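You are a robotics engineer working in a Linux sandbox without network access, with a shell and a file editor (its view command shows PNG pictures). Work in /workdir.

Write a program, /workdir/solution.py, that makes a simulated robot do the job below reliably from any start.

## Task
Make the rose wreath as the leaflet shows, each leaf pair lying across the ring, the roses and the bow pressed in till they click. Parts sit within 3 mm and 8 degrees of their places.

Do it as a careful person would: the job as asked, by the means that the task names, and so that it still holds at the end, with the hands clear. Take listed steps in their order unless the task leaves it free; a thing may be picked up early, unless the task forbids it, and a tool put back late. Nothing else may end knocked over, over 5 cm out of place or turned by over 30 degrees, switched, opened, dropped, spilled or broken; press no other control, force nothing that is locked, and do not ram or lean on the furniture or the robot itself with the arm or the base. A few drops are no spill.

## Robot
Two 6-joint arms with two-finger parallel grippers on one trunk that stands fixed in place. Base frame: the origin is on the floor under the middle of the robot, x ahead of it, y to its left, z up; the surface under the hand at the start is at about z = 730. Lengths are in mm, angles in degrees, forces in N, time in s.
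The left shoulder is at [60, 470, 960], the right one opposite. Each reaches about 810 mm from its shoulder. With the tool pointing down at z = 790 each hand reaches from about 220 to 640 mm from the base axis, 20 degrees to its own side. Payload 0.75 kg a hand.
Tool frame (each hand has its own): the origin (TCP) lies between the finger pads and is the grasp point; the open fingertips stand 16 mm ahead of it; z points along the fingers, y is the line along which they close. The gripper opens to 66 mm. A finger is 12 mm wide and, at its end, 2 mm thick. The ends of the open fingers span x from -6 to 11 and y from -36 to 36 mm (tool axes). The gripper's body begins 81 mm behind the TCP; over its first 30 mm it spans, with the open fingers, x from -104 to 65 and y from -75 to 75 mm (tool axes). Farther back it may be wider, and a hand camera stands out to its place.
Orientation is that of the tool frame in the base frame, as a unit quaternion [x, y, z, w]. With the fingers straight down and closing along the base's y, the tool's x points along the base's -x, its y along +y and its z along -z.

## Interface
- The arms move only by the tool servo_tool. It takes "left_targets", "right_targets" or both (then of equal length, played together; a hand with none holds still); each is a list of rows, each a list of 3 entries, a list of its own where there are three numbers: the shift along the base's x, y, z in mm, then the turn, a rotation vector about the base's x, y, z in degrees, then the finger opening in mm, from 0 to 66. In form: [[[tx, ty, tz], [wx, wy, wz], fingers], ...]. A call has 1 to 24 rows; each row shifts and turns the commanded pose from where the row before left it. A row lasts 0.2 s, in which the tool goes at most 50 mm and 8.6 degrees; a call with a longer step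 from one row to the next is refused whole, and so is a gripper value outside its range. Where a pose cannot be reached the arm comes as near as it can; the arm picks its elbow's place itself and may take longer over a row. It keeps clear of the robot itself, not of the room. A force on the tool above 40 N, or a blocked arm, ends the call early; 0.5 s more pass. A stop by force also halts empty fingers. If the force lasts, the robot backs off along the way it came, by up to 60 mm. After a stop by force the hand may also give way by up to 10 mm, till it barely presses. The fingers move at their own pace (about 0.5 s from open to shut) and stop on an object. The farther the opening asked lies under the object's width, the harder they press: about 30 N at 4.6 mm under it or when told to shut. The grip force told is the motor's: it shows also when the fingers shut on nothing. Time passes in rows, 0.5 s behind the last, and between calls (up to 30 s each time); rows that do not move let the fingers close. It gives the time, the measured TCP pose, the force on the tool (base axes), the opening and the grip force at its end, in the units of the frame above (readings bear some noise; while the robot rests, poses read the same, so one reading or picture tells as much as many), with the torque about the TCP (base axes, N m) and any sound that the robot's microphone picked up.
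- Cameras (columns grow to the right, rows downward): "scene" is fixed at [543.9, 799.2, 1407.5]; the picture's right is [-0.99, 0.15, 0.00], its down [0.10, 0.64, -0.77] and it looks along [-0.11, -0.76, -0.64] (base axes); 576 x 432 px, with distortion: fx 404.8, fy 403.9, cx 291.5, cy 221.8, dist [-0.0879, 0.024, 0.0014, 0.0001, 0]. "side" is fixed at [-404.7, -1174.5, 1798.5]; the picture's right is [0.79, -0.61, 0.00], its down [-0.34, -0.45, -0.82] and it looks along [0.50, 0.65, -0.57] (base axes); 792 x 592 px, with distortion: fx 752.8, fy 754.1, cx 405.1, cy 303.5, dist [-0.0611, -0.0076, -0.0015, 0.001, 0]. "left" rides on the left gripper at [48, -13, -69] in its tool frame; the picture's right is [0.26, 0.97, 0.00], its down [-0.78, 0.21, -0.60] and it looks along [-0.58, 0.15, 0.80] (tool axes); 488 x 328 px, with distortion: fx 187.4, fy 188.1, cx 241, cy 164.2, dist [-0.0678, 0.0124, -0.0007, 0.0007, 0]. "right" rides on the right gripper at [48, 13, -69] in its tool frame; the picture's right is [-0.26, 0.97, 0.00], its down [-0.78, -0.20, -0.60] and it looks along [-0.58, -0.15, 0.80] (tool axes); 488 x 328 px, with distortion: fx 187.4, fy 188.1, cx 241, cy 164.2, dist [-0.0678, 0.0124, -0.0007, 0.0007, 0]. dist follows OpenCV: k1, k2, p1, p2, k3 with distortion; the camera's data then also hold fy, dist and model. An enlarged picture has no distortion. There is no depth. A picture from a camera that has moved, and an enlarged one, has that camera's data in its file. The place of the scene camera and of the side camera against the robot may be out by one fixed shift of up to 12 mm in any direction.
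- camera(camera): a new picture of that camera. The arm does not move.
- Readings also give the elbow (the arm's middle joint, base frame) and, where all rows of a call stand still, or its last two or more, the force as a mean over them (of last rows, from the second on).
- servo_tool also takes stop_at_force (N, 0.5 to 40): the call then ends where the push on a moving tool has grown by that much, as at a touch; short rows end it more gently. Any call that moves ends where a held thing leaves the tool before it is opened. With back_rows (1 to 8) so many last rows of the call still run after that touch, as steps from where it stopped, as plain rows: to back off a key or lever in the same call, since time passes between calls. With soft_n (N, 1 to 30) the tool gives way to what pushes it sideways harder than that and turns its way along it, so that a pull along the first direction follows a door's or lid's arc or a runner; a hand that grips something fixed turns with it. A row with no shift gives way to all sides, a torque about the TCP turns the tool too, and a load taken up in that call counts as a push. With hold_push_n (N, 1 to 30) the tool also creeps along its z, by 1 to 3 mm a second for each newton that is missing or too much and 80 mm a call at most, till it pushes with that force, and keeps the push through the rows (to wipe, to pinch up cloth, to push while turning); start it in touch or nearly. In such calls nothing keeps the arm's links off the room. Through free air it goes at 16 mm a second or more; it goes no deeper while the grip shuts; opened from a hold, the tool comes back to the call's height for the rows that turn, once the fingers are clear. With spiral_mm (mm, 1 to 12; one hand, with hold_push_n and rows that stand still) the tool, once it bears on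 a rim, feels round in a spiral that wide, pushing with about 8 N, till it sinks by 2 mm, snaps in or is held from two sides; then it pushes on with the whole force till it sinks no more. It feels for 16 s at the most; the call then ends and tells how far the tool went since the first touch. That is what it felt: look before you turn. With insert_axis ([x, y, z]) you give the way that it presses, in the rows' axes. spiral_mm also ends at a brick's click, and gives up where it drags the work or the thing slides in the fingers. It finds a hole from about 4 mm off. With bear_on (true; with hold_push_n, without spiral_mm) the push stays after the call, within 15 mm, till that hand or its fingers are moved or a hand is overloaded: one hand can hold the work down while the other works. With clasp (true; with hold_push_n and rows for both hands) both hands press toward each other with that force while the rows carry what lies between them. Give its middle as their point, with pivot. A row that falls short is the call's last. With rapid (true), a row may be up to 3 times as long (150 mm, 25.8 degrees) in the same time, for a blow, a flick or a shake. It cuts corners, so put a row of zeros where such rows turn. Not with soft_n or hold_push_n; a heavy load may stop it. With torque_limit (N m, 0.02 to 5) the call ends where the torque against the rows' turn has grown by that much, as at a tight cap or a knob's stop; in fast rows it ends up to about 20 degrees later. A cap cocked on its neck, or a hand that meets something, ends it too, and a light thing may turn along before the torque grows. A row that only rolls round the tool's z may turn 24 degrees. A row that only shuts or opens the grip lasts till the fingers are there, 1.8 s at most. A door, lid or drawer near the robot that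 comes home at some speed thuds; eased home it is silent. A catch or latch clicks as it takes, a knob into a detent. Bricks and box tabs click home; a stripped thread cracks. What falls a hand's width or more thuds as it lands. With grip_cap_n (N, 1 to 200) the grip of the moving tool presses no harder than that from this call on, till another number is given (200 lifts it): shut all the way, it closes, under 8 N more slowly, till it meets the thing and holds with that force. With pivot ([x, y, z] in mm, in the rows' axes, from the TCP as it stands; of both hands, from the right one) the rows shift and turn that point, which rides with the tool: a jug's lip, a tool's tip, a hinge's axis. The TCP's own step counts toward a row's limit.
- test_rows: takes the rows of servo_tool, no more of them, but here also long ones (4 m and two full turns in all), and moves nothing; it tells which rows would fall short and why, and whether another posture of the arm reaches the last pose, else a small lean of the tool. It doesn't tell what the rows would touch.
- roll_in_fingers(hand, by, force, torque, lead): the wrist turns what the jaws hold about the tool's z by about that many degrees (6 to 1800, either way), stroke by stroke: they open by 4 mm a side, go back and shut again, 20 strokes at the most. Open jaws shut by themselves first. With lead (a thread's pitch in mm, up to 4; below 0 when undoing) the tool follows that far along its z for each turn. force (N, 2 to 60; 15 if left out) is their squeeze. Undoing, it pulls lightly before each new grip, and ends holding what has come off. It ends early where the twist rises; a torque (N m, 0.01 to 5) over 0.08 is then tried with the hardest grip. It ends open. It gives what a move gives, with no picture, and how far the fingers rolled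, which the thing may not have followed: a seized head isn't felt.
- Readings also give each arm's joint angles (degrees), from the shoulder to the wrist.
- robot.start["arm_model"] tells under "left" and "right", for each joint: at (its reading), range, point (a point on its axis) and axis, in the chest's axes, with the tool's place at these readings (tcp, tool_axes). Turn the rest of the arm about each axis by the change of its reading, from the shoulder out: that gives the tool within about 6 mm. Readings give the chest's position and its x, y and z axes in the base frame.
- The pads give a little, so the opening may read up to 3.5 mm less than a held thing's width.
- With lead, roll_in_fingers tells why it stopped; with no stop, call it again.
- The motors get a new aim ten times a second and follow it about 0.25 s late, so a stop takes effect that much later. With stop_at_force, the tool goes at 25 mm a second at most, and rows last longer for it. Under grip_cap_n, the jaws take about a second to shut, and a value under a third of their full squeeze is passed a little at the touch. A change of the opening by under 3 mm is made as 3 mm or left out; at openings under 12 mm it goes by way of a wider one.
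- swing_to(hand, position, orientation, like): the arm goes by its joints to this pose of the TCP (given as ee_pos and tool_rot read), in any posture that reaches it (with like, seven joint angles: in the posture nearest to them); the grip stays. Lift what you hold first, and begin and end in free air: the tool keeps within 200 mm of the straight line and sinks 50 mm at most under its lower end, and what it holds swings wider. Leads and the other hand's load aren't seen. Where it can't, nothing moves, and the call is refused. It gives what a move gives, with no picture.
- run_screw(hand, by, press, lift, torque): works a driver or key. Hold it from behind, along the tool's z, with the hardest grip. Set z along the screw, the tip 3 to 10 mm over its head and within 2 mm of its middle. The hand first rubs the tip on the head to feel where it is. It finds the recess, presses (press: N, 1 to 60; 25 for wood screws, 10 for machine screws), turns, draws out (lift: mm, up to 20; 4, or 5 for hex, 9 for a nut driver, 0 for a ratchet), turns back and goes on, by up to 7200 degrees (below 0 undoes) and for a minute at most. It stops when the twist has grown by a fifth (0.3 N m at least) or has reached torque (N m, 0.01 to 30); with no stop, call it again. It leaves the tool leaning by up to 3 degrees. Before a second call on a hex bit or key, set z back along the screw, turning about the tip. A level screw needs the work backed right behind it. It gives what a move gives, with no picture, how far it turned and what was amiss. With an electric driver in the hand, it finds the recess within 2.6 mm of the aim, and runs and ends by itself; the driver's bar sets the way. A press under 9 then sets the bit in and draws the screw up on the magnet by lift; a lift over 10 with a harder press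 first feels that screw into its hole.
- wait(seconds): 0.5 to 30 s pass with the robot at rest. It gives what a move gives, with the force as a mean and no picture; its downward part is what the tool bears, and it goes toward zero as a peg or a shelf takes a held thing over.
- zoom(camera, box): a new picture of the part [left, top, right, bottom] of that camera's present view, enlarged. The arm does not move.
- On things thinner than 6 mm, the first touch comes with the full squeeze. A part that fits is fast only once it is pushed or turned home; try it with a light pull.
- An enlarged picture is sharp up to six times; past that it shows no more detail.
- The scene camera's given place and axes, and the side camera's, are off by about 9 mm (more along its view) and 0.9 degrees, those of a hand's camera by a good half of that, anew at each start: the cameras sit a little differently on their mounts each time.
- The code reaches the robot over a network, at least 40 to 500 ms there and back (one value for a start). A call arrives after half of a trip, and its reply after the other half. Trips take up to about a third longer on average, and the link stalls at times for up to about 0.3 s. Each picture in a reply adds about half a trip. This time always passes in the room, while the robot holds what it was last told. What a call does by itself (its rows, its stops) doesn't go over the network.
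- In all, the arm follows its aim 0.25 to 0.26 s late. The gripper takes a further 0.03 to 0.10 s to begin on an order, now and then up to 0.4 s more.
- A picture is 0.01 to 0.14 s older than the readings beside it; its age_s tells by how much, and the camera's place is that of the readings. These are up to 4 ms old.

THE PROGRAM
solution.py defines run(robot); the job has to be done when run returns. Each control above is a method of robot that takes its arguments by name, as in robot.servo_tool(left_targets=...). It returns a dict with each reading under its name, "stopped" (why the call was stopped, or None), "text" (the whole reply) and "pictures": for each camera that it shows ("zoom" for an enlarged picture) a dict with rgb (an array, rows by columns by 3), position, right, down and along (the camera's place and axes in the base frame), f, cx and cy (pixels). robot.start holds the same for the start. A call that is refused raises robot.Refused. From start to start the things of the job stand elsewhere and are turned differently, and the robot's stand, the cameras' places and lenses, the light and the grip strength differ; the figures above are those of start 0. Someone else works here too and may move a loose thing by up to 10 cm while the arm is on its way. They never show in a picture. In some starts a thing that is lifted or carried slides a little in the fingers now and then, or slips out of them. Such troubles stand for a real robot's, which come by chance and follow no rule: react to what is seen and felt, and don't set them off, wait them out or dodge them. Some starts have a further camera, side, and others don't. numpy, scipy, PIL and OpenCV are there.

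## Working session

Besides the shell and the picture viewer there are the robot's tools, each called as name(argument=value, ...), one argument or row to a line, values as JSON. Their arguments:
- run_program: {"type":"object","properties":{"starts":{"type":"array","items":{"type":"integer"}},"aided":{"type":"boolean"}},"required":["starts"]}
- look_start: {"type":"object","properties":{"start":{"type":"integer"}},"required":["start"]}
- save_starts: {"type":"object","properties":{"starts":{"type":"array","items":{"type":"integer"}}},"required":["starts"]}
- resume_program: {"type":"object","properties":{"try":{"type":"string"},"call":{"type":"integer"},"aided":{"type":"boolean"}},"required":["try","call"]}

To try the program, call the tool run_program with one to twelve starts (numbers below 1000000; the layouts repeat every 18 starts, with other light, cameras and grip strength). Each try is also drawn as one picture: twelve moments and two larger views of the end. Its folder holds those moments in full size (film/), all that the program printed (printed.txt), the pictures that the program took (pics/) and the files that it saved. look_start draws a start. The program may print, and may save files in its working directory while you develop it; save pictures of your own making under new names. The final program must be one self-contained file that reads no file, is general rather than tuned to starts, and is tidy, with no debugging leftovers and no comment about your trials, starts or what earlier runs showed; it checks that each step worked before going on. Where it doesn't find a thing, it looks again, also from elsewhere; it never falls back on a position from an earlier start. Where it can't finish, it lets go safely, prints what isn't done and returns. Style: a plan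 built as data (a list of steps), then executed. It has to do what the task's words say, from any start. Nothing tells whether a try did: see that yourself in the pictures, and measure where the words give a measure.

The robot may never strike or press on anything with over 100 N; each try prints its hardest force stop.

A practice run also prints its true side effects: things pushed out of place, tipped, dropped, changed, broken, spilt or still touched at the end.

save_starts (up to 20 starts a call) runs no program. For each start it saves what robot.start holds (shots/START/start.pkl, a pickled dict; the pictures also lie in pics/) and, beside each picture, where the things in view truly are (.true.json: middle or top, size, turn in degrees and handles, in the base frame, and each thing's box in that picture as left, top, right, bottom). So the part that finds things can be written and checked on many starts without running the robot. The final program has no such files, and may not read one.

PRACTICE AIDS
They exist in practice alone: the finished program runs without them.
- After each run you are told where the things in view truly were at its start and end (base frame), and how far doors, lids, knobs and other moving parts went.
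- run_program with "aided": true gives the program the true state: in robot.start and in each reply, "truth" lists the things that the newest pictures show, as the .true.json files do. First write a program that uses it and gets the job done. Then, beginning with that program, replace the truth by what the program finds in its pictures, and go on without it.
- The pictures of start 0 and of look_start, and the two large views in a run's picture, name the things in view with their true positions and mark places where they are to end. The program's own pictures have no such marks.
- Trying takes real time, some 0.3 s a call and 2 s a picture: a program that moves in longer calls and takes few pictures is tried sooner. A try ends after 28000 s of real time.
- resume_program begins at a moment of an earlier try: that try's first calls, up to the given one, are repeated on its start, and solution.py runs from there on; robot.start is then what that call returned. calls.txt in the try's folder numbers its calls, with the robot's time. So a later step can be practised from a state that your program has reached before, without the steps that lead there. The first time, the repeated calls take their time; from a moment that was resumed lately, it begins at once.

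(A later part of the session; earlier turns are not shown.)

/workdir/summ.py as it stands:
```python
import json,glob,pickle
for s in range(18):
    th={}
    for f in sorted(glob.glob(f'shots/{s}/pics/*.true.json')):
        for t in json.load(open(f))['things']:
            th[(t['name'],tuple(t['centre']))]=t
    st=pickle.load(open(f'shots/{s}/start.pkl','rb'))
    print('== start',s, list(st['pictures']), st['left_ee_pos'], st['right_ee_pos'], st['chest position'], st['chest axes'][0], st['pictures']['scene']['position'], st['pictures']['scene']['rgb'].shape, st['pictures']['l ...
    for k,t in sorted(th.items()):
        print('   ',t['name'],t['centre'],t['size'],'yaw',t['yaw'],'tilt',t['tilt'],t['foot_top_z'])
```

View /workdir/pics/m.png

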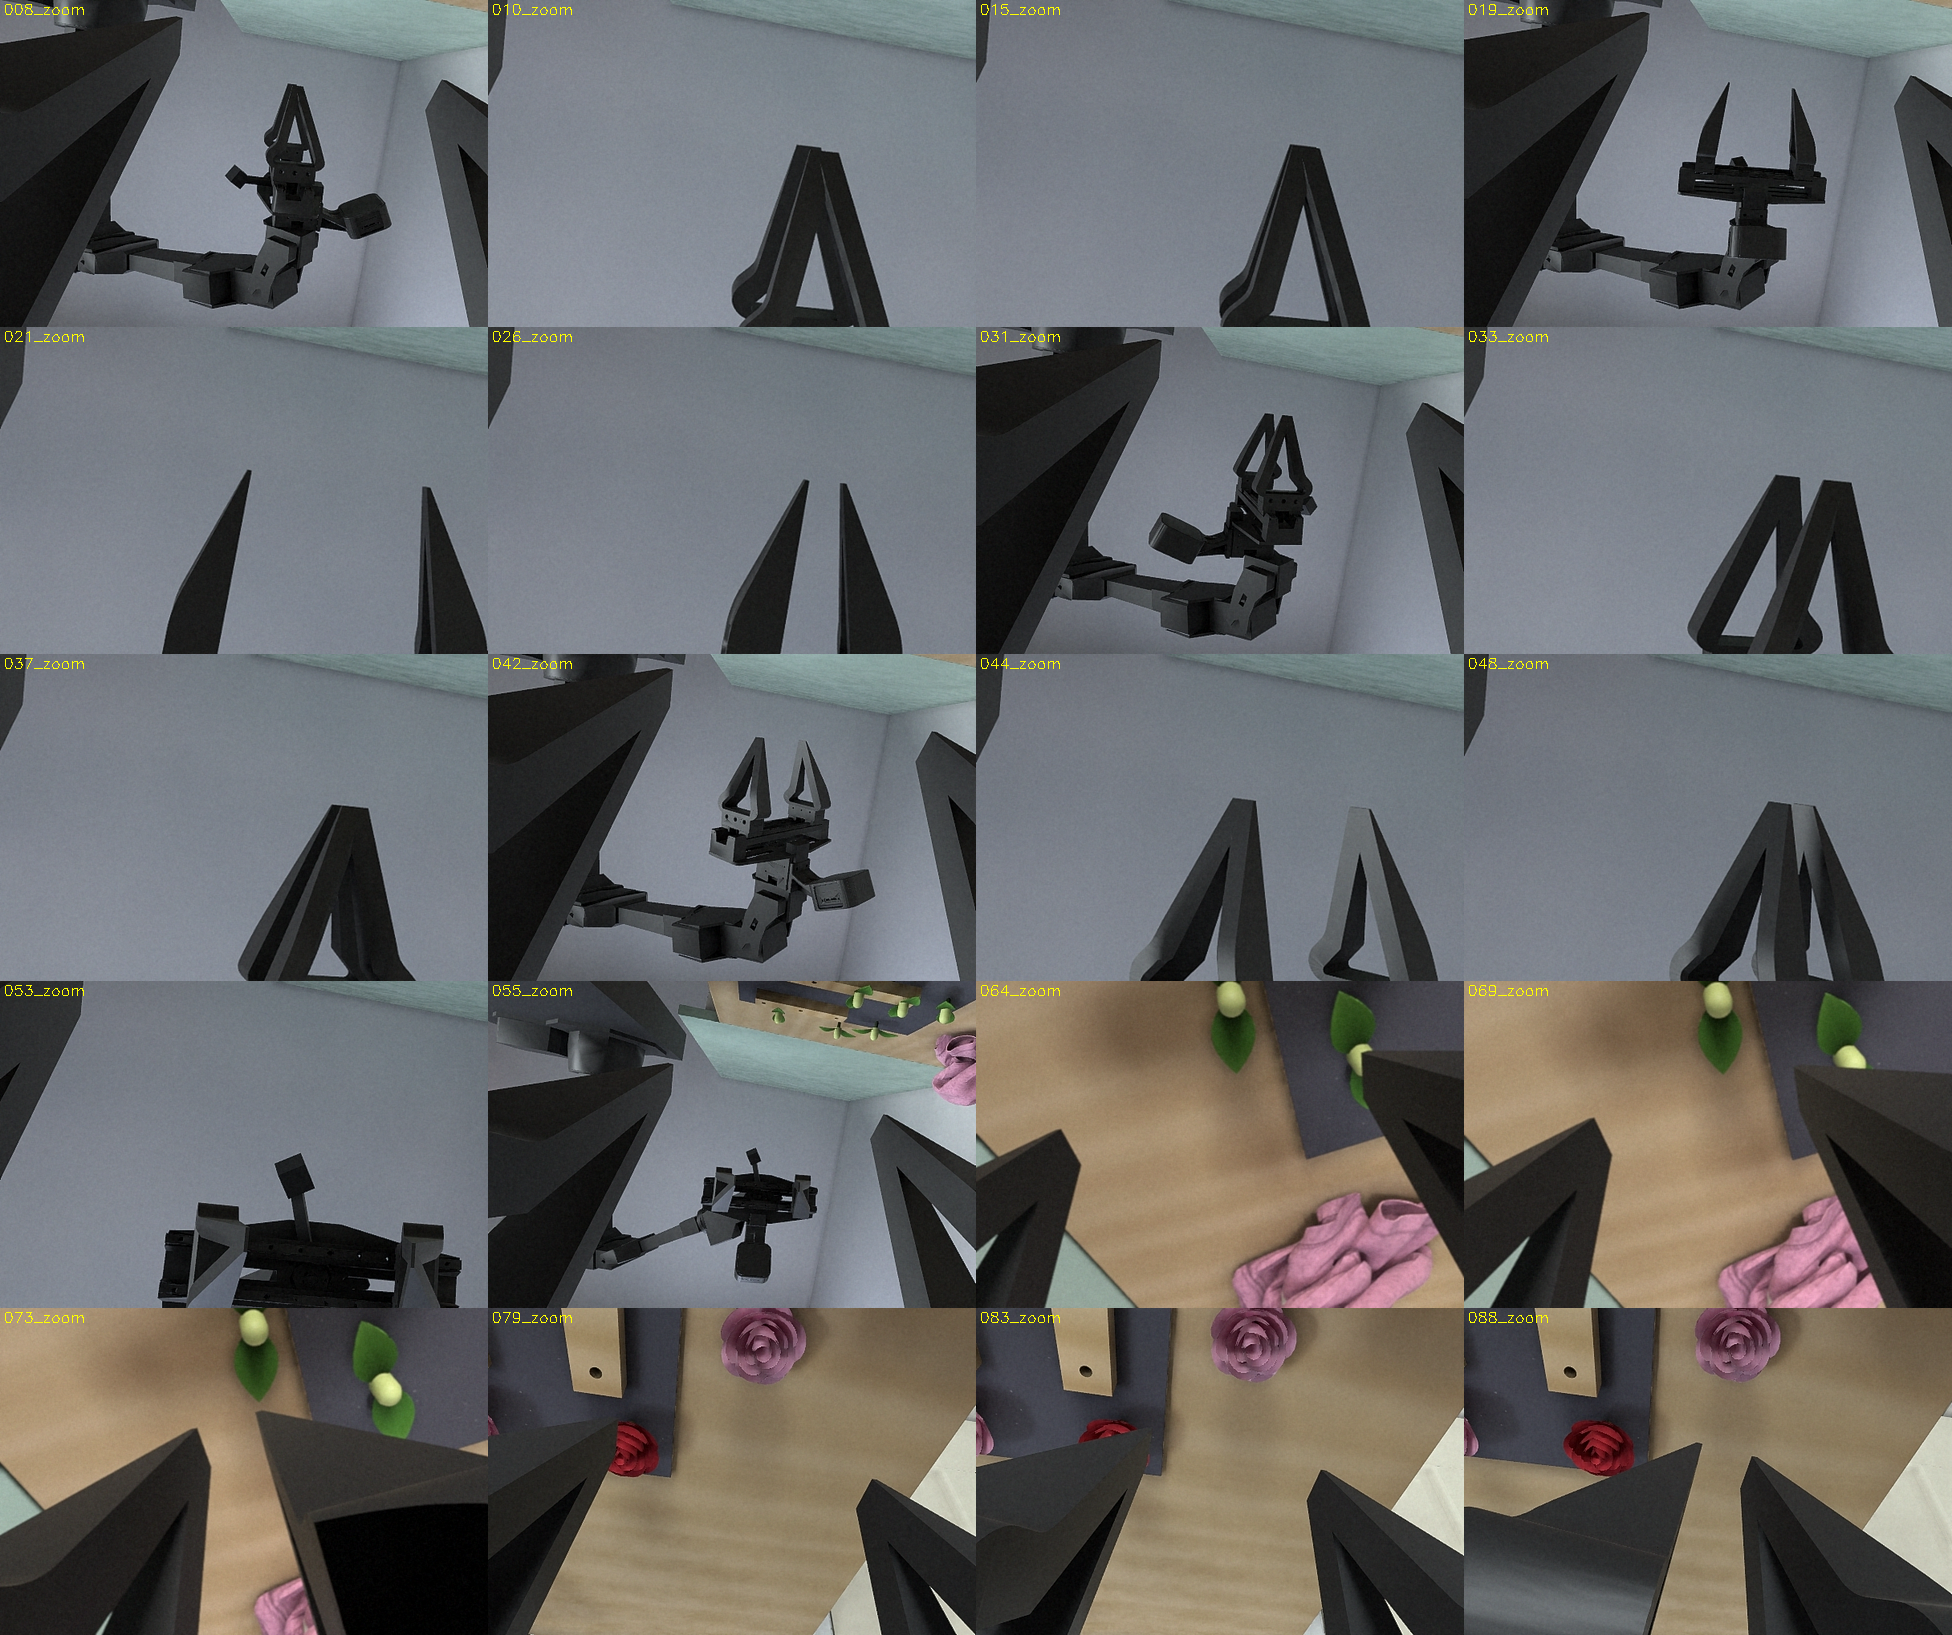

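```bash
cd /workdir && ls && ls dev runs shots && cat dev/xbase.py dev/kin.py dev/xmove.py && cat solution.py | tail -80
```

```text
dev
pics
runs
shots
solution.py
start0
summ.py
dev:
kin.py
mont.py
t.py
xbase.py
xmove.py

runs:
002_start0
003_start0
004_start0
005_start0
006_start0
007_start0
007_start13
007_start4

shots:
0
1
10
11
12
13
14
15
16
17
2
3
4
5
6
7
8
9
import numpy as np, pickle, time
from scipy.spatial.transform import Rotation as Rot
DOWN=np.diag([-1.,1,-1])
def Rz(d): return Rot.from_euler('z',d,degrees=True).as_matrix()
def Ry(d): return Rot.from_euler('y',d,degrees=True).as_matrix()
def Rx(d): return Rot.from_euler('x',d,degrees=True).as_matrix()
class X:
    def __init__(s,robot):
        s.robot=robot; s.last=dict(robot.start); s.log=[]
        s.cmd={h:s.pose(h) for h in ('left','right')}
        s.g={h:s.last[h+'_grip_width'] for h in ('left','right')}
    def pose(s,h): return np.array(s.last[h+'_ee_pos'],float), Rot.from_quat(s.last[h+'_tool_rot']).as_matrix()
    def call(s,name,**k):
        t=time.time()
        r=getattr(s.robot,name)(**k)
        s.last.update({a:b for a,b in r.items() if a!='pictures'})
        s.log.append((name,k,dict(r),dict(s.last),time.time()-t))
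        return r
    def go(s,h,p,R=None,g=None,step=40,hold=0,**kw):
        p0,R0=s.cmd[h]; p=np.array(p,float)
        if R is None: R=R0
        if g is not None: s.g[h]=g
        w=Rot.from_matrix(R@R0.T).as_rotvec(degrees=True); d=p-p0
        n=max(1,int(np.ceil(max(np.linalg.norm(d)/step,np.linalg.norm(w)/8))))
        rows=[[list(d/n),list(w/n),s.g[h]]]*n+[[[0,0,0],[0,0,0],s.g[h]]]*hold
        while rows:
            r=s.call('servo_tool',**{h+'_targets':rows[:24]},**kw); rows=rows[24:]
        s.cmd[h]=(p,R)
        q,Q=s.pose(h)
        print(h,'t',r['time_s'],'cmd',p.round(1),'err',(q-p).round(1),Rot.from_matrix(Q@R.T).as_rotvec(degrees=True).round(1),'F',r[h+'_ft_force'],'g',r[h+'_grip_width'],r['stopped'],list(r['pictures']),'%.1fs'%s.log[-1][-1])
        return r
    def zoom(s,h,box): return s.call('zoom',camera=h,box=[int(np.clip(round(v),0,m)) for v,m in zip(box,(488,328,488,328) if h in ('left','right') else (576,432,576,432) if h=='scene' else (792,592,792,592))])
    def cam(s,h): return s.call('camera',camera=h)
    def save(s): pickle.dump((dict(s.robot.start),s.log),open('log.pkl','wb'))
SH={'left':np.array([60.,470,960]),'right':np.array([60.,-470,960])}
L1,L2,L3=305.94,300.,199.8
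def fk(h,q):
    A=Rz(q[0]); R1=A@Ry(q[1]); R2=R1@Ry(q[2]); R=R2@Rz(q[3])@Ry(q[4])@Rz(q[5])
    return SH[h]+L1*R1[:,2]+L2*R2[:,2]+L3*R[:,2],R
def ik(h,p,R):
    w=p-L3*R[:,2]-SH[h]; a=np.degrees(np.arctan2(w[1],w[0])); r=np.hypot(w[0],w[1]); d=np.linalg.norm(w)
    c=(d*d-L1*L1-L2*L2)/(2*L1*L2)
    if abs(c)>1: return None
    e=np.arccos(c); s=np.degrees(np.arctan2(r,w[2])-np.arctan2(L2*np.sin(e),L1+L2*c)); e=np.degrees(e)
    M=(Rz(a)@Ry(s+e)).T@R
    z=Rot.from_matrix(M).as_euler('ZYZ',degrees=True)
    return np.array([a,s,e,*z])
LIM=np.array([[-175,175],[-90,80],[12,160],[-170,170],[8,122],[-170,170]])
def okq(q): return q is not None and np.all(q>LIM[:,0]) and np.all(q<LIM[:,1])
def tool(az,tilt): return Rz(az)@Ry(-tilt)@DOWN
def jgo(s,h,p,R,g=None,**kw):
    p0,R0=s.cmd[h]; q0=ik(h,p0,R0); q1=ik(h,np.array(p,float),R)
    if g is not None: s.g[h]=g
    n=1
    while True:
        P=[fk(h,q0+(q1-q0)*i/n) for i in range(n+1)]
        rows=[[list(b[0]-a[0]),list(Rot.from_matrix(b[1]@a[1].T).as_rotvec(degrees=True)),s.g[h]] for a,b in zip(P,P[1:])]
        if max(max(np.linalg.norm(r[0])/45,np.linalg.norm(r[1])/8.3) for r in rows)<1: break
        n+=1
    while rows:
        r=s.call('servo_tool',**{h+'_targets':rows[:24]},**kw); rows=rows[24:]
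        if r['stopped']: print('STOPPED',r['stopped'])
    s.cmd[h]=(np.array(p,float),R)
    q,Q=s.pose(h)
    print(h,'t',r['time_s'],'cmd',np.round(p,1),'err',(q-p).round(1),Rot.from_matrix(Q@R.T).as_rotvec(degrees=True).round(1),'dq',(ik(h,q,Q)-q1).round(1),'g',r[h+'_grip_width'])
    return r
def proj(pic,P):
    d=np.array(P,float)-pic['position']; z=d@pic['along']
    return np.array([pic['cx']+pic['f']*(d@pic['right'])/z,pic['cy']+pic['f']*(d@pic['down'])/z]),z
        q,Q=s.pose(h)
        print(h,'t',r['time_s'],'cmd',p.round(1),'err',(q-p).round(1),Rot.from_matrix(Q@R.T).as_rotvec(degrees=True).round(1),'F',r[h+'_ft_force'],'g',r[h+'_grip_width'],r['stopped'],list(r['pictures']),'%.1fs'%s.log[-1][-1])
        return r
    def zoom(s,h,box): return s.call('zoom',camera=h,box=[int(np.clip(round(v),0,m)) for v,m in zip(box,(488,328,488,328) if h in ('left','right') else (576,432,576,432) if h=='scene' else (792,592,792,592))])
    def cam(s,h): return s.call('camera',camera=h)
    def save(s): pickle.dump((dict(s.robot.start),s.log),open('log.pkl','wb'))
SH={'left':np.array([60.,470,960]),'right':np.array([60.,-470,960])}
L1,L2,L3=305.94,300.,199.8
def fk(h,q):
    A=Rz(q[0]); R1=A@Ry(q[1]); R2=R1@Ry(q[2]); R=R2@Rz(q[3])@Ry(q[4])@Rz(q[5])
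    return SH[h]+L1*R1[:,2]+L2*R2[:,2]+L3*R[:,2],R
def ik(h,p,R):
    w=p-L3*R[:,2]-SH[h]; a=np.degrees(np.arctan2(w[1],w[0])); r=np.hypot(w[0],w[1]); d=np.linalg.norm(w)
    c=(d*d-L1*L1-L2*L2)/(2*L1*L2)
    if abs(c)>1: return None
    e=np.arccos(c); s=np.degrees(np.arctan2(r,w[2])-np.arctan2(L2*np.sin(e),L1+L2*c)); e=np.degrees(e)
    M=(Rz(a)@Ry(s+e)).T@R
    z=Rot.from_matrix(M).as_euler('ZYZ',degrees=True)
    return np.array([a,s,e,*z])
LIM=np.array([[-175,175],[-90,80],[12,160],[-170,170],[8,122],[-170,170]])
def okq(q): return q is not None and np.all(q>LIM[:,0]) and np.all(q<LIM[:,1])
def tool(az,tilt): return Rz(az)@Ry(-tilt)@DOWN
def jgo(s,h,p,R,g=None,**kw):
    p0,R0=s.cmd[h]; q0=ik(h,p0,R0); q1=ik(h,np.array(p,float),R)
    if g is not None: s.g[h]=g
    n=1
    while True:
        P=[fk(h,q0+(q1-q0)*i/n) for i in range(n+1)]
        rows=[[list(b[0]-a[0]),list(Rot.from_matrix(b[1]@a[1].T).as_rotvec(degrees=True)),s.g[h]] for a,b in zip(P,P[1:])]
        if max(max(np.linalg.norm(r[0])/45,np.linalg.norm(r[1])/8.3) for r in rows)<1: break
        n+=1
    while rows:
        r=s.call('servo_tool',**{h+'_targets':rows[:24]},**kw); rows=rows[24:]
        if r['stopped']: print('STOPPED',r['stopped'])
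    s.cmd[h]=(np.array(p,float),R)
    q,Q=s.pose(h)
    print(h,'t',r['time_s'],'cmd',np.round(p,1),'err',(q-p).round(1),Rot.from_matrix(Q@R.T).as_rotvec(degrees=True).round(1),'dq',(ik(h,q,Q)-q1).round(1),'g',r[h+'_grip_width'])
    return r
def proj(pic,P):
    d=np.array(P,float)-pic['position']; z=d@pic['along']
    return np.array([pic['cx']+pic['f']*(d@pic['right'])/z,pic['cy']+pic['f']*(d@pic['down'])/z]),z
def zoomat(x,h,P,size):
    pic=x.cam(h)['pictures'][h]; uv,z=proj(pic,P); w=size*187/z/2
    x.zoom(h,[uv[0]-w,uv[1]-w,uv[0]+w,uv[1]+w])
def run(robot):
    x=X(robot)
    jgo(x,'left',[330,330,1000],DOWN); jgo(x,'right',[380,-200,960],DOWN)
    jgo(x,'left',[380,130,960],tool(-90,62))
    for az in (0,90,180-10,45):
        for g in (66,13):
            jgo(x,'right',[380,-200,960],tool(az,0),g=g); x.call('wait',seconds=1)
            p=x.pose('right')[0]
            if g==66: zoomat(x,'left',p+[0,0,110],330)
            zoomat(x,'left',p+[0,0,35],120)
    jgo(x,'right',[380,-200,960],tool(90,0),g=66)
    jgo(x,'right',[380,-130,1010],tool(90,70)); zoomat(x,'left',x.pose('right')[0],130); zoomat(x,'left',x.pose('right')[0],330)
    jgo(x,'right',[380,-200,960],tool(0,0),g=66)
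    jgo(x,'left',[330,330,1000],DOWN)
    for h,sg in (('right',-1),('left',1)):
        jgo(x,h,[480,sg*430,900],tool(0,10))
        for g in (66,44,13):
            jgo(x,h,[480,sg*430,900],tool(0,10),g=g); x.call('wait',seconds=1)
            x.cam(h); x.zoom(h,[130,70,350,218])
        x.g[h]=66
    rng=np.random.default_rng(0)
    for h,sg in (('right',-1),('left',1)):
        n=0
        while n<22:
            c=np.array([470,0,752.])+rng.uniform(-1,1,3)*[50,40,0]
            if n>=14: c=np.array([450,sg*290,752.])+rng.uniform(-1,1,3)*[50,40,0]
            R=tool(-sg*50+rng.uniform(-90,90),rng.uniform(-10,40)); d=rng.uniform(70,190)
            p=c-R@[-d*0.3,0,d]
            q=ik(h,p,R)
            if not okq(q) or q[2]<30 or p[2]<825 or p[0]>540: continue
            n+=1
            q0=ik(h,*x.cmd[h]); pm=fk(h,(q+q0)/2)
            if pm[0][2]<850: jgo(x,h,*fk(h,(q+q0)/2-[0,8,0,0,0,0]))
            jgo(x,h,p,R); x.cam(h); x.zoom(h,[100,0,380,188])
        jgo(x,h,[330,sg*330,1000],DOWN)
    x.save()
```

View /workdir/start0/pics/000_scene.png

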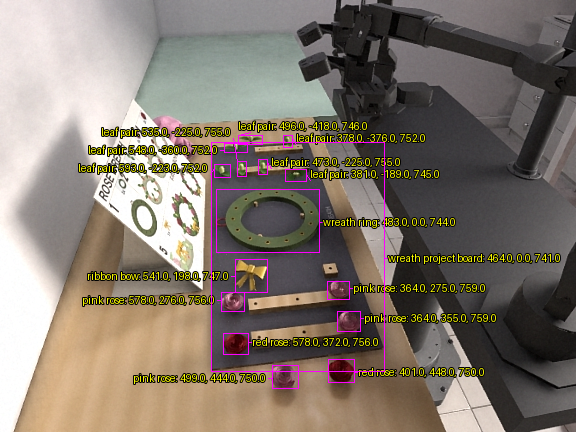

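```bash
cd /workdir && python summ.py | head -60; ls runs/007_start0/pics | head -100 | tr '\n' ' '; cat dev/mont.py
```

```text
== start 0 ['scene', 'right', 'left', 'side'] [322.9, 145.3, 1051.9] [276.2, -84.6, 1054.8] [-0.0, 0.1, 960.0] [1.0, 0.0004, 0.0] [ 543.9  799.2 1407.5] (432, 576, 3) 187.4 (328, 488, 3)
    leaf pair [378.0, -376.0, 752.0] [80.0, 23.0, 33.0] yaw 96.0 tilt 0 [736.0, 769.0]
    leaf pair [381.0, -189.0, 745.0] [80.0, 23.0, 33.0] yaw 33.0 tilt 65 [727.0, 762.0]
    leaf pair [473.0, -225.0, 755.0] [80.0, 23.0, 33.0] yaw -90.0 tilt 0 [739.0, 772.0]
    leaf pair [496.0, -418.0, 746.0] [80.0, 23.0, 33.0] yaw -13.0 tilt 0 [730.0, 763.0]
    leaf pair [535.0, -225.0, 755.0] [80.0, 23.0, 33.0] yaw -90.0 tilt 0 [739.0, 772.0]
    leaf pair [548.0, -360.0, 752.0] [80.0, 23.0, 33.0] yaw 12.0 tilt 0 [736.0, 769.0]
    leaf pair [593.0, -223.0, 752.0] [80.0, 23.0, 33.0] yaw 122.0 tilt 0 [736.0, 769.0]
    pink rose [364.0, 275.0, 759.0] [44.0, 44.0, 39.0] yaw -90.0 tilt 0 [739.0, 778.0]
    pink rose [364.0, 355.0, 759.0] [44.0, 44.0, 39.0] yaw -90.0 tilt 0 [739.0, 778.0]
    pink rose [499.0, 444.0, 750.0] [44.0, 44.0, 39.0] yaw -116.0 tilt 0 [730.0, 769.0]
    pink rose [578.0, 276.0, 756.0] [44.0, 44.0, 39.0] yaw 130.0 tilt 0 [736.0, 775.0]
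    red rose [401.0, 448.0, 750.0] [44.0, 44.0, 39.0] yaw 36.0 tilt 0 [730.0, 769.0]
    red rose [578.0, 372.0, 756.0] [44.0, 44.0, 39.0] yaw -16.0 tilt 0 [736.0, 775.0]
    ribbon bow [541.0, 198.0, 747.0] [65.0, 56.0, 35.0] yaw 152.0 tilt 22 [721.0, 774.0]
    wreath project board [464.0, 0.0, 741.0] [800.0, 320.0, 22.0] yaw -90.0 tilt 0 [730.0, 752.0]
    wreath ring [483.0, 0.0, 744.0] [236.0, 263.0, 16.0] yaw -90.0 tilt 0 [736.0, 752.0]
== start 1 ['scene', 'right', 'left', 'side'] [347.3, 61.5, 979.7] [365.8, -200.9, 1012.9] [-0.0, 0.0, 960.0] [1.0, 0.0, 0.0] [ 662.3 -751.1 1474. ] (432, 576, 3) 187.4 (328, 488, 3)
    leaf pair [237.0, -305.0, 746.0] [80.0, 23.0, 33.0] yaw 98.0 tilt 0 [730.0, 763.0]
    leaf pair [298.0, -243.0, 745.0] [80.0, 23.0, 33.0] yaw -148.0 tilt 65 [727.0, 762.0]
    leaf pair [317.0, -493.0, 746.0] [80.0, 23.0, 33.0] yaw -168.0 tilt 0 [730.0, 763.0]
    leaf pair [365.0, -350.0, 752.0] [80.0, 23.0, 33.0] yaw -130.0 tilt 0 [736.0, 769.0]
    leaf pair [429.0, -493.0, 746.0] [80.0, 23.0, 33.0] yaw 102.0 tilt 0 [730.0, 763.0]
    leaf pair [519.0, -416.0, 752.0] [80.0, 23.0, 33.0] yaw -164.0 tilt 0 [736.0, 769.0]
    leaf pair [525.0, -331.0, 752.0] [80.0, 23.0, 33.0] yaw 146.0 tilt 0 [736.0, 769.0]
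    pink rose [305.0, 388.0, 750.0] [44.0, 44.0, 39.0] yaw 134.0 tilt 0 [730.0, 769.0]
    pink rose [325.0, 269.0, 756.0] [44.0, 44.0, 39.0] yaw 44.0 tilt 0 [736.0, 775.0]
    pink rose [520.0, 391.0, 750.0] [44.0, 44.0, 39.0] yaw 93.0 tilt 0 [730.0, 769.0]
    pink rose [526.0, 227.0, 756.0] [44.0, 44.0, 39.0] yaw 156.0 tilt 0 [736.0, 775.0]
    red rose [386.0, 368.0, 744.0] [44.0, 44.0, 39.0] yaw 24.0 tilt 62 [707.0, 781.0]
    red rose [399.0, 224.0, 759.0] [44.0, 44.0, 39.0] yaw -90.0 tilt 0 [739.0, 778.0]
    ribbon bow [280.0, 129.0, 747.0] [65.0, 56.0, 35.0] yaw -113.0 tilt 23 [718.0, 777.0]
    wreath project board [414.0, -50.0, 741.0] [800.0, 320.0, 22.0] yaw -90.0 tilt 0 [730.0, 752.0]
    wreath ring [433.0, -50.0, 744.0] [236.0, 263.0, 16.0] yaw -90.0 tilt 0 [736.0, 752.0]
== start 2 ['scene', 'right', 'left', 'side'] [343.7, 79.8, 998.1] [356.8, -216.6, 1044.4] [-0.1, -0.1, 960.1] [1.0, 0.0, 0.0] [-266.3  694.7 2312.3] (432, 576, 3) 187.4 (328, 488, 3)
    leaf pair [364.0, -293.0, 752.0] [80.0, 23.0, 33.0] yaw 84.0 tilt 0 [736.0, 769.0]
    leaf pair [399.0, -390.0, 755.0] [80.0, 23.0, 33.0] yaw -90.0 tilt 0 [739.0, 772.0]
    leaf pair [436.0, -490.0, 746.0] [80.0, 23.0, 33.0] yaw -116.0 tilt 0 [730.0, 763.0]
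    leaf pair [461.0, -275.0, 755.0] [80.0, 23.0, 33.0] yaw -90.0 tilt 0 [739.0, 772.0]
    leaf pair [523.0, -275.0, 755.0] [80.0, 23.0, 33.0] yaw -90.0 tilt 0 [739.0, 772.0]
    leaf pair [585.0, -415.0, 752.0] [80.0, 23.0, 33.0] yaw -58.0 tilt 0 [736.0, 769.0]
    leaf pair [619.0, -284.0, 752.0] [80.0, 23.0, 33.0] yaw -114.0 tilt 0 [736.0, 769.0]
    pink rose [422.0, 264.0, 756.0] [44.0, 44.0, 39.0] yaw 165.0 tilt 0 [736.0, 775.0]
    pink rose [499.0, 367.0, 750.0] [44.0, 44.0, 39.0] yaw -38.0 tilt 0 [730.0, 769.0]
    pink rose [627.0, 276.0, 756.0] [44.0, 44.0, 39.0] yaw 60.0 tilt 0 [736.0, 775.0]
    pink rose [638.0, 391.0, 750.0] [44.0, 44.0, 39.0] yaw 140.0 tilt 0 [730.0, 769.0]
    red rose [404.0, 368.0, 750.0] [44.0, 44.0, 39.0] yaw 72.0 tilt 0 [730.0, 769.0]
    red rose [499.0, 224.0, 759.0] [44.0, 44.0, 39.0] yaw -90.0 tilt 0 [739.0, 778.0]
    ribbon bow [458.0, 132.0, 747.0] [65.0, 56.0, 35.0] yaw 44.0 tilt 22 [721.0, 774.0]
    wreath project board [514.0, -50.0, 741.0] [800.0, 320.0, 22.0] yaw -90.0 tilt 0 [730.0, 752.0]
    wreath ring [533.0, -50.0, 744.0] [236.0, 263.0, 16.0] yaw -90.0 tilt 0 [736.0, 752.0]
== start 3 ['scene', 'right', 'left', 'side'] [339.0, 97.1, 981.3] [464.9, -343.2, 994.7] [-0.1, -0.1, 959.7] [1.0, 0.0, 0.0] [-185.2  704.5 1893.4] (432, 576, 3) 187.4 (328, 488, 3)
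    leaf pair [309.0, -333.0, 743.0] [80.0, 23.0, 33.0] yaw 79.0 tilt 55 [724.0, 762.0]
    leaf pair [349.0, -340.0, 755.0] [80.0, 23.0, 33.0] yaw -90.0 tilt 0 [739.0, 772.0]
    leaf pair [381.0, -449.0, 746.0] [80.0, 23.0, 33.0] yaw 63.0 tilt 0 [730.0, 763.0]
    leaf pair [411.0, -340.0, 755.0] [80.0, 23.0, 33.0] yaw -90.0 tilt 0 [739.0, 772.0]
    leaf pair [411.0, -225.0, 755.0] [80.0, 23.0, 33.0] yaw -90.0 tilt 0 [739.0, 772.0]
    leaf pair [465.0, -419.0, 746.0] [80.0, 23.0, 33.0] yaw 79.0 tilt 0 [730.0, 763.0]
    leaf pair [561.0, -278.0, 752.0] [80.0, 23.0, 33.0] yaw 78.0 tilt 0 [736.0, 769.0]
    pink rose [415.0, 394.0, 756.0] [44.0, 44.0, 39.0] yaw -36.0 tilt 0 [736.0, 775.0]
000_left.json 000_left.png 000_right.json 000_right.png 000_scene.json 000_scene.png 000_side.json 000_side.png 007_left.json 007_left.png 008_zoom.json 008_zoom.png 009_left.json 009_left.png 010_zoom.json 010_zoom.png 014_left.json 014_left.png 015_zoom.json 015_zoom.png 018_left.json 018_left.png 019_zoom.json 019_zoom.png 020_left.json 020_left.png 021_zoom.json 021_zoom.png 025_left.json 025_left.png 026_zoom.json 026_zoom.png 030_left.json 030_left.png 031_zoom.json 031_zoom.png 032_left.json 032_left.png 033_zoom.json 033_zoom.png 036_left.json 036_left.png 037_zoom.json 037_zoom.png 041_left.json 041_left.png 042_zoom.json 042_zoom.png 043_left.json 043_left.png 044_zoom.json 044_zoom.png 047_left.json 047_left.png 048_zoom.json 048_zoom.png 052_left.json 052_left.png 053_zoom.json 053_zoom.png 054_left.json 054_left.png 055_zoom.json 055_zoom.png 063_right.json 063_right.png 064_zoom.json 064_zoom.png 067_right.json 067_right.png 069_zoom.json 069_zoom.png 072_right.json 072_right.png 073_zoom.json 073_zoom.png 078_left.json 078_left.png 079_zoom.json 079_zoom.png 082_left.json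 082_left.png 083_zoom.json 083_zoom.png 087_left.json 087_left.png 088_zoom.json 088_zoom.png 090_right.json 090_right.png 091_zoom.json 091_zoom.png 094_right.json 094_right.png 095_zoom.json 095_zoom.png 098_right.json 098_right.png 099_zoom.json 099_zoom.png import sys,cv2,numpy as np
def mont(files,out,cols=3,scale=1.0):
    ims=[]
    for f in files:
        im=cv2.imread(f) if isinstance(f,str) else f
        if scale!=1: im=cv2.resize(im,None,fx=scale,fy=scale,interpolation=cv2.INTER_AREA if scale<1 else cv2.INTER_CUBIC)
        im=im.copy()
        if isinstance(f,str): cv2.putText(im,f.split('/')[-1][:-4],(3,14),0,0.5,(0,255,255),1)
        ims.append(im)
    h=max(i.shape[0] for i in ims); w=max(i.shape[1] for i in ims)
    rows=(len(ims)+cols-1)//cols
    M=np.zeros((rows*h,cols*w,3),np.uint8)
    for k,im in enumerate(ims):
        M[k//cols*h:k//cols*h+im.shape[0],k%cols*w:k%cols*w+im.shape[1]]=im
    cv2.imwrite(out,M)
if __name__=='__main__':
    mont(sys.argv[4:],sys.argv[1],int(sys.argv[2]),float(sys.argv[3]))Traceback (most recent call last):
  File "/workdir/summ.py", line 10, in <module>
    print('   ',t['name'],t['centre'],t['size'],'yaw',t['yaw'],'tilt',t['tilt'],t['foot_top_z'])
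    ~~~~~^^^^^^^^^^^^^^^^^^^^^^^^^^^^^^^^^^^^^^^^^^^^^^^^^^^^^^^^^^^^^^^^^^^^^^^^^^^^^^^^^^^^^^^
BrokenPipeError: [Errno 32] Broken pipe
```

```bash
cd /workdir && ls runs/006_start0/pics/*.png | xargs -n1 basename | tr '\n' ' '; cat runs/007_start0/pics/000_scene.true.json 2>/dev/null | head -50; cat shots/0/pics/000_right.true.json | head -c 1500
```

```text
000_left.png 000_right.png 000_scene.png 000_side.png 006_right.png 007_zoom.png 008_zoom.png 013_right.png 014_zoom.png 015_zoom.png 019_right.png 020_zoom.png 021_zoom.png 026_right.png 027_zoom.png 028_zoom.png 033_right.png 034_zoom.png 035_zoom.png 039_right.png 040_zoom.png 041_zoom.png 046_right.png 047_zoom.png 048_zoom.png 053_right.png 054_zoom.png 055_zoom.png 060_right.png 061_zoom.png 062_zoom.png 066_right.png 067_zoom.png 068_zoom.png 073_right.png 074_zoom.png 075_zoom.png 079_right.png 080_zoom.png 081_zoom.png 085_left.png 086_zoom.png 090_left.png 091_zoom.png 096_left.png 097_zoom.png 102_left.png 103_zoom.png 107_left.png 108_zoom.png 114_left.png 115_zoom.png 119_left.png 120_zoom.png 125_left.png 126_zoom.png 130_left.png 131_zoom.png 136_left.png 137_zoom.png 142_left.png 143_zoom.png 148_left.png 149_zoom.png 153_left.png 154_zoom.png 161_left.png 162_zoom.png 166_left.png 167_zoom.png 172_left.png 173_zoom.png 177_left.png 178_zoom.png 183_left.png 184_zoom.png 189_left.png 190_zoom.png 194_left.png 195_zoom.png 199_left.png 200_zoom.png 205_left.png 206_zoom.png 211_left.png 212_zoom.png 216_left.png 217_zoom.png 221_left.png 222_zoom.png 227_left.png 228_zoom.png 234_left.png 235_zoom.png 236_zoom.png 240_left.png 241_zoom.png 242_zoom.png 247_left.png 248_zoom.png 249_zoom.png 253_left.png 254_zoom.png 255_zoom.png 260_left.png 261_zoom.png 262_zoom.png 266_left.png 267_zoom.png 268_zoom.png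 272_left.png 273_zoom.png 274_zoom.png 279_left.png 280_zoom.png 281_zoom.png 285_left.png 286_zoom.png 287_zoom.png {"time_s": 0.0, "things": [{"name": "leaf pair", "centre": [381.0, -189.0, 745.0], "size": [80.0, 23.0, 33.0], "yaw": 33.0, "tilt": 65, "foot_top_z": [727.0, 762.0], "box": [201, 118, 230, 143]}, {"name": "leaf pair", "centre": [593.0, -223.0, 752.0], "size": [80.0, 23.0, 33.0], "yaw": 122.0, "tilt": 0, "foot_top_z": [736.0, 769.0], "box": [220, 198, 239, 213]}, {"name": "leaf pair", "centre": [473.0, -225.0, 755.0], "size": [80.0, 23.0, 33.0], "yaw": -90.0, "tilt": 0, "foot_top_z": [739.0, 772.0], "box": [198, 167, 228, 178]}, {"name": "leaf pair", "centre": [535.0, -225.0, 755.0], "size": [80.0, 23.0, 33.0], "yaw": -90.0, "tilt": 0, "foot_top_z": [739.0, 772.0], "box": [207, 187, 237, 197]}, {"name": "leaf pair", "centre": [378.0, -376.0, 752.0], "size": [80.0, 23.0, 33.0], "yaw": 96.0, "tilt": 0, "foot_top_z": [736.0, 769.0]}, {"name": "leaf pair", "centre": [496.0, -418.0, 746.0], "size": [80.0, 23.0, 33.0], "yaw": -13.0, "tilt": 0, "foot_top_z": [730.0, 763.0]}, {"name": "leaf pair", "centre": [548.0, -360.0, 752.0], "size": [80.0, 23.0, 33.0], "yaw": 12.0, "tilt": 0, "foot_top_z": [736.0, 769.0], "box": [168, 193, 187, 212]}, {"name": "ribbon bow", "centre": [541.0, 198.0, 747.0], "size": [65.0, 56.0, 35.0], "yaw": 152.0, "tilt": 22, "foot_top_z": [721.0, 774.0]}, {"name": "pink rose", "centre": [364.0, 355.0, 759.0], "size": [44.0, 44.0, 39.0], "yaw": -90.0, "tilt": 0, "foot_top_z": [739.0, 778.0]}, {"name": "red rose", "centre": [578.0, 372.0, 756.0], "size": [44.0, 4
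```

```bash
cd /workdir && mkdir -p tmp && P=runs/006_start0/pics && python dev/mont.py tmp/a.png 4 0.8 $P/{008,015,021,028,035,041,048,055,062,068,075,081}_zoom.png && python dev/mont.py tmp/b.png 4 0.8 $P/{162,167,173,178,184,190,195,200,206,212,217,222}_zoom.png && python dev/mont.py tmp/c.png 4 0.8 $P/{236,242,249,255,262,268,274,281,287,086,154,228}_zoom.png
```

```text
(no output)
```

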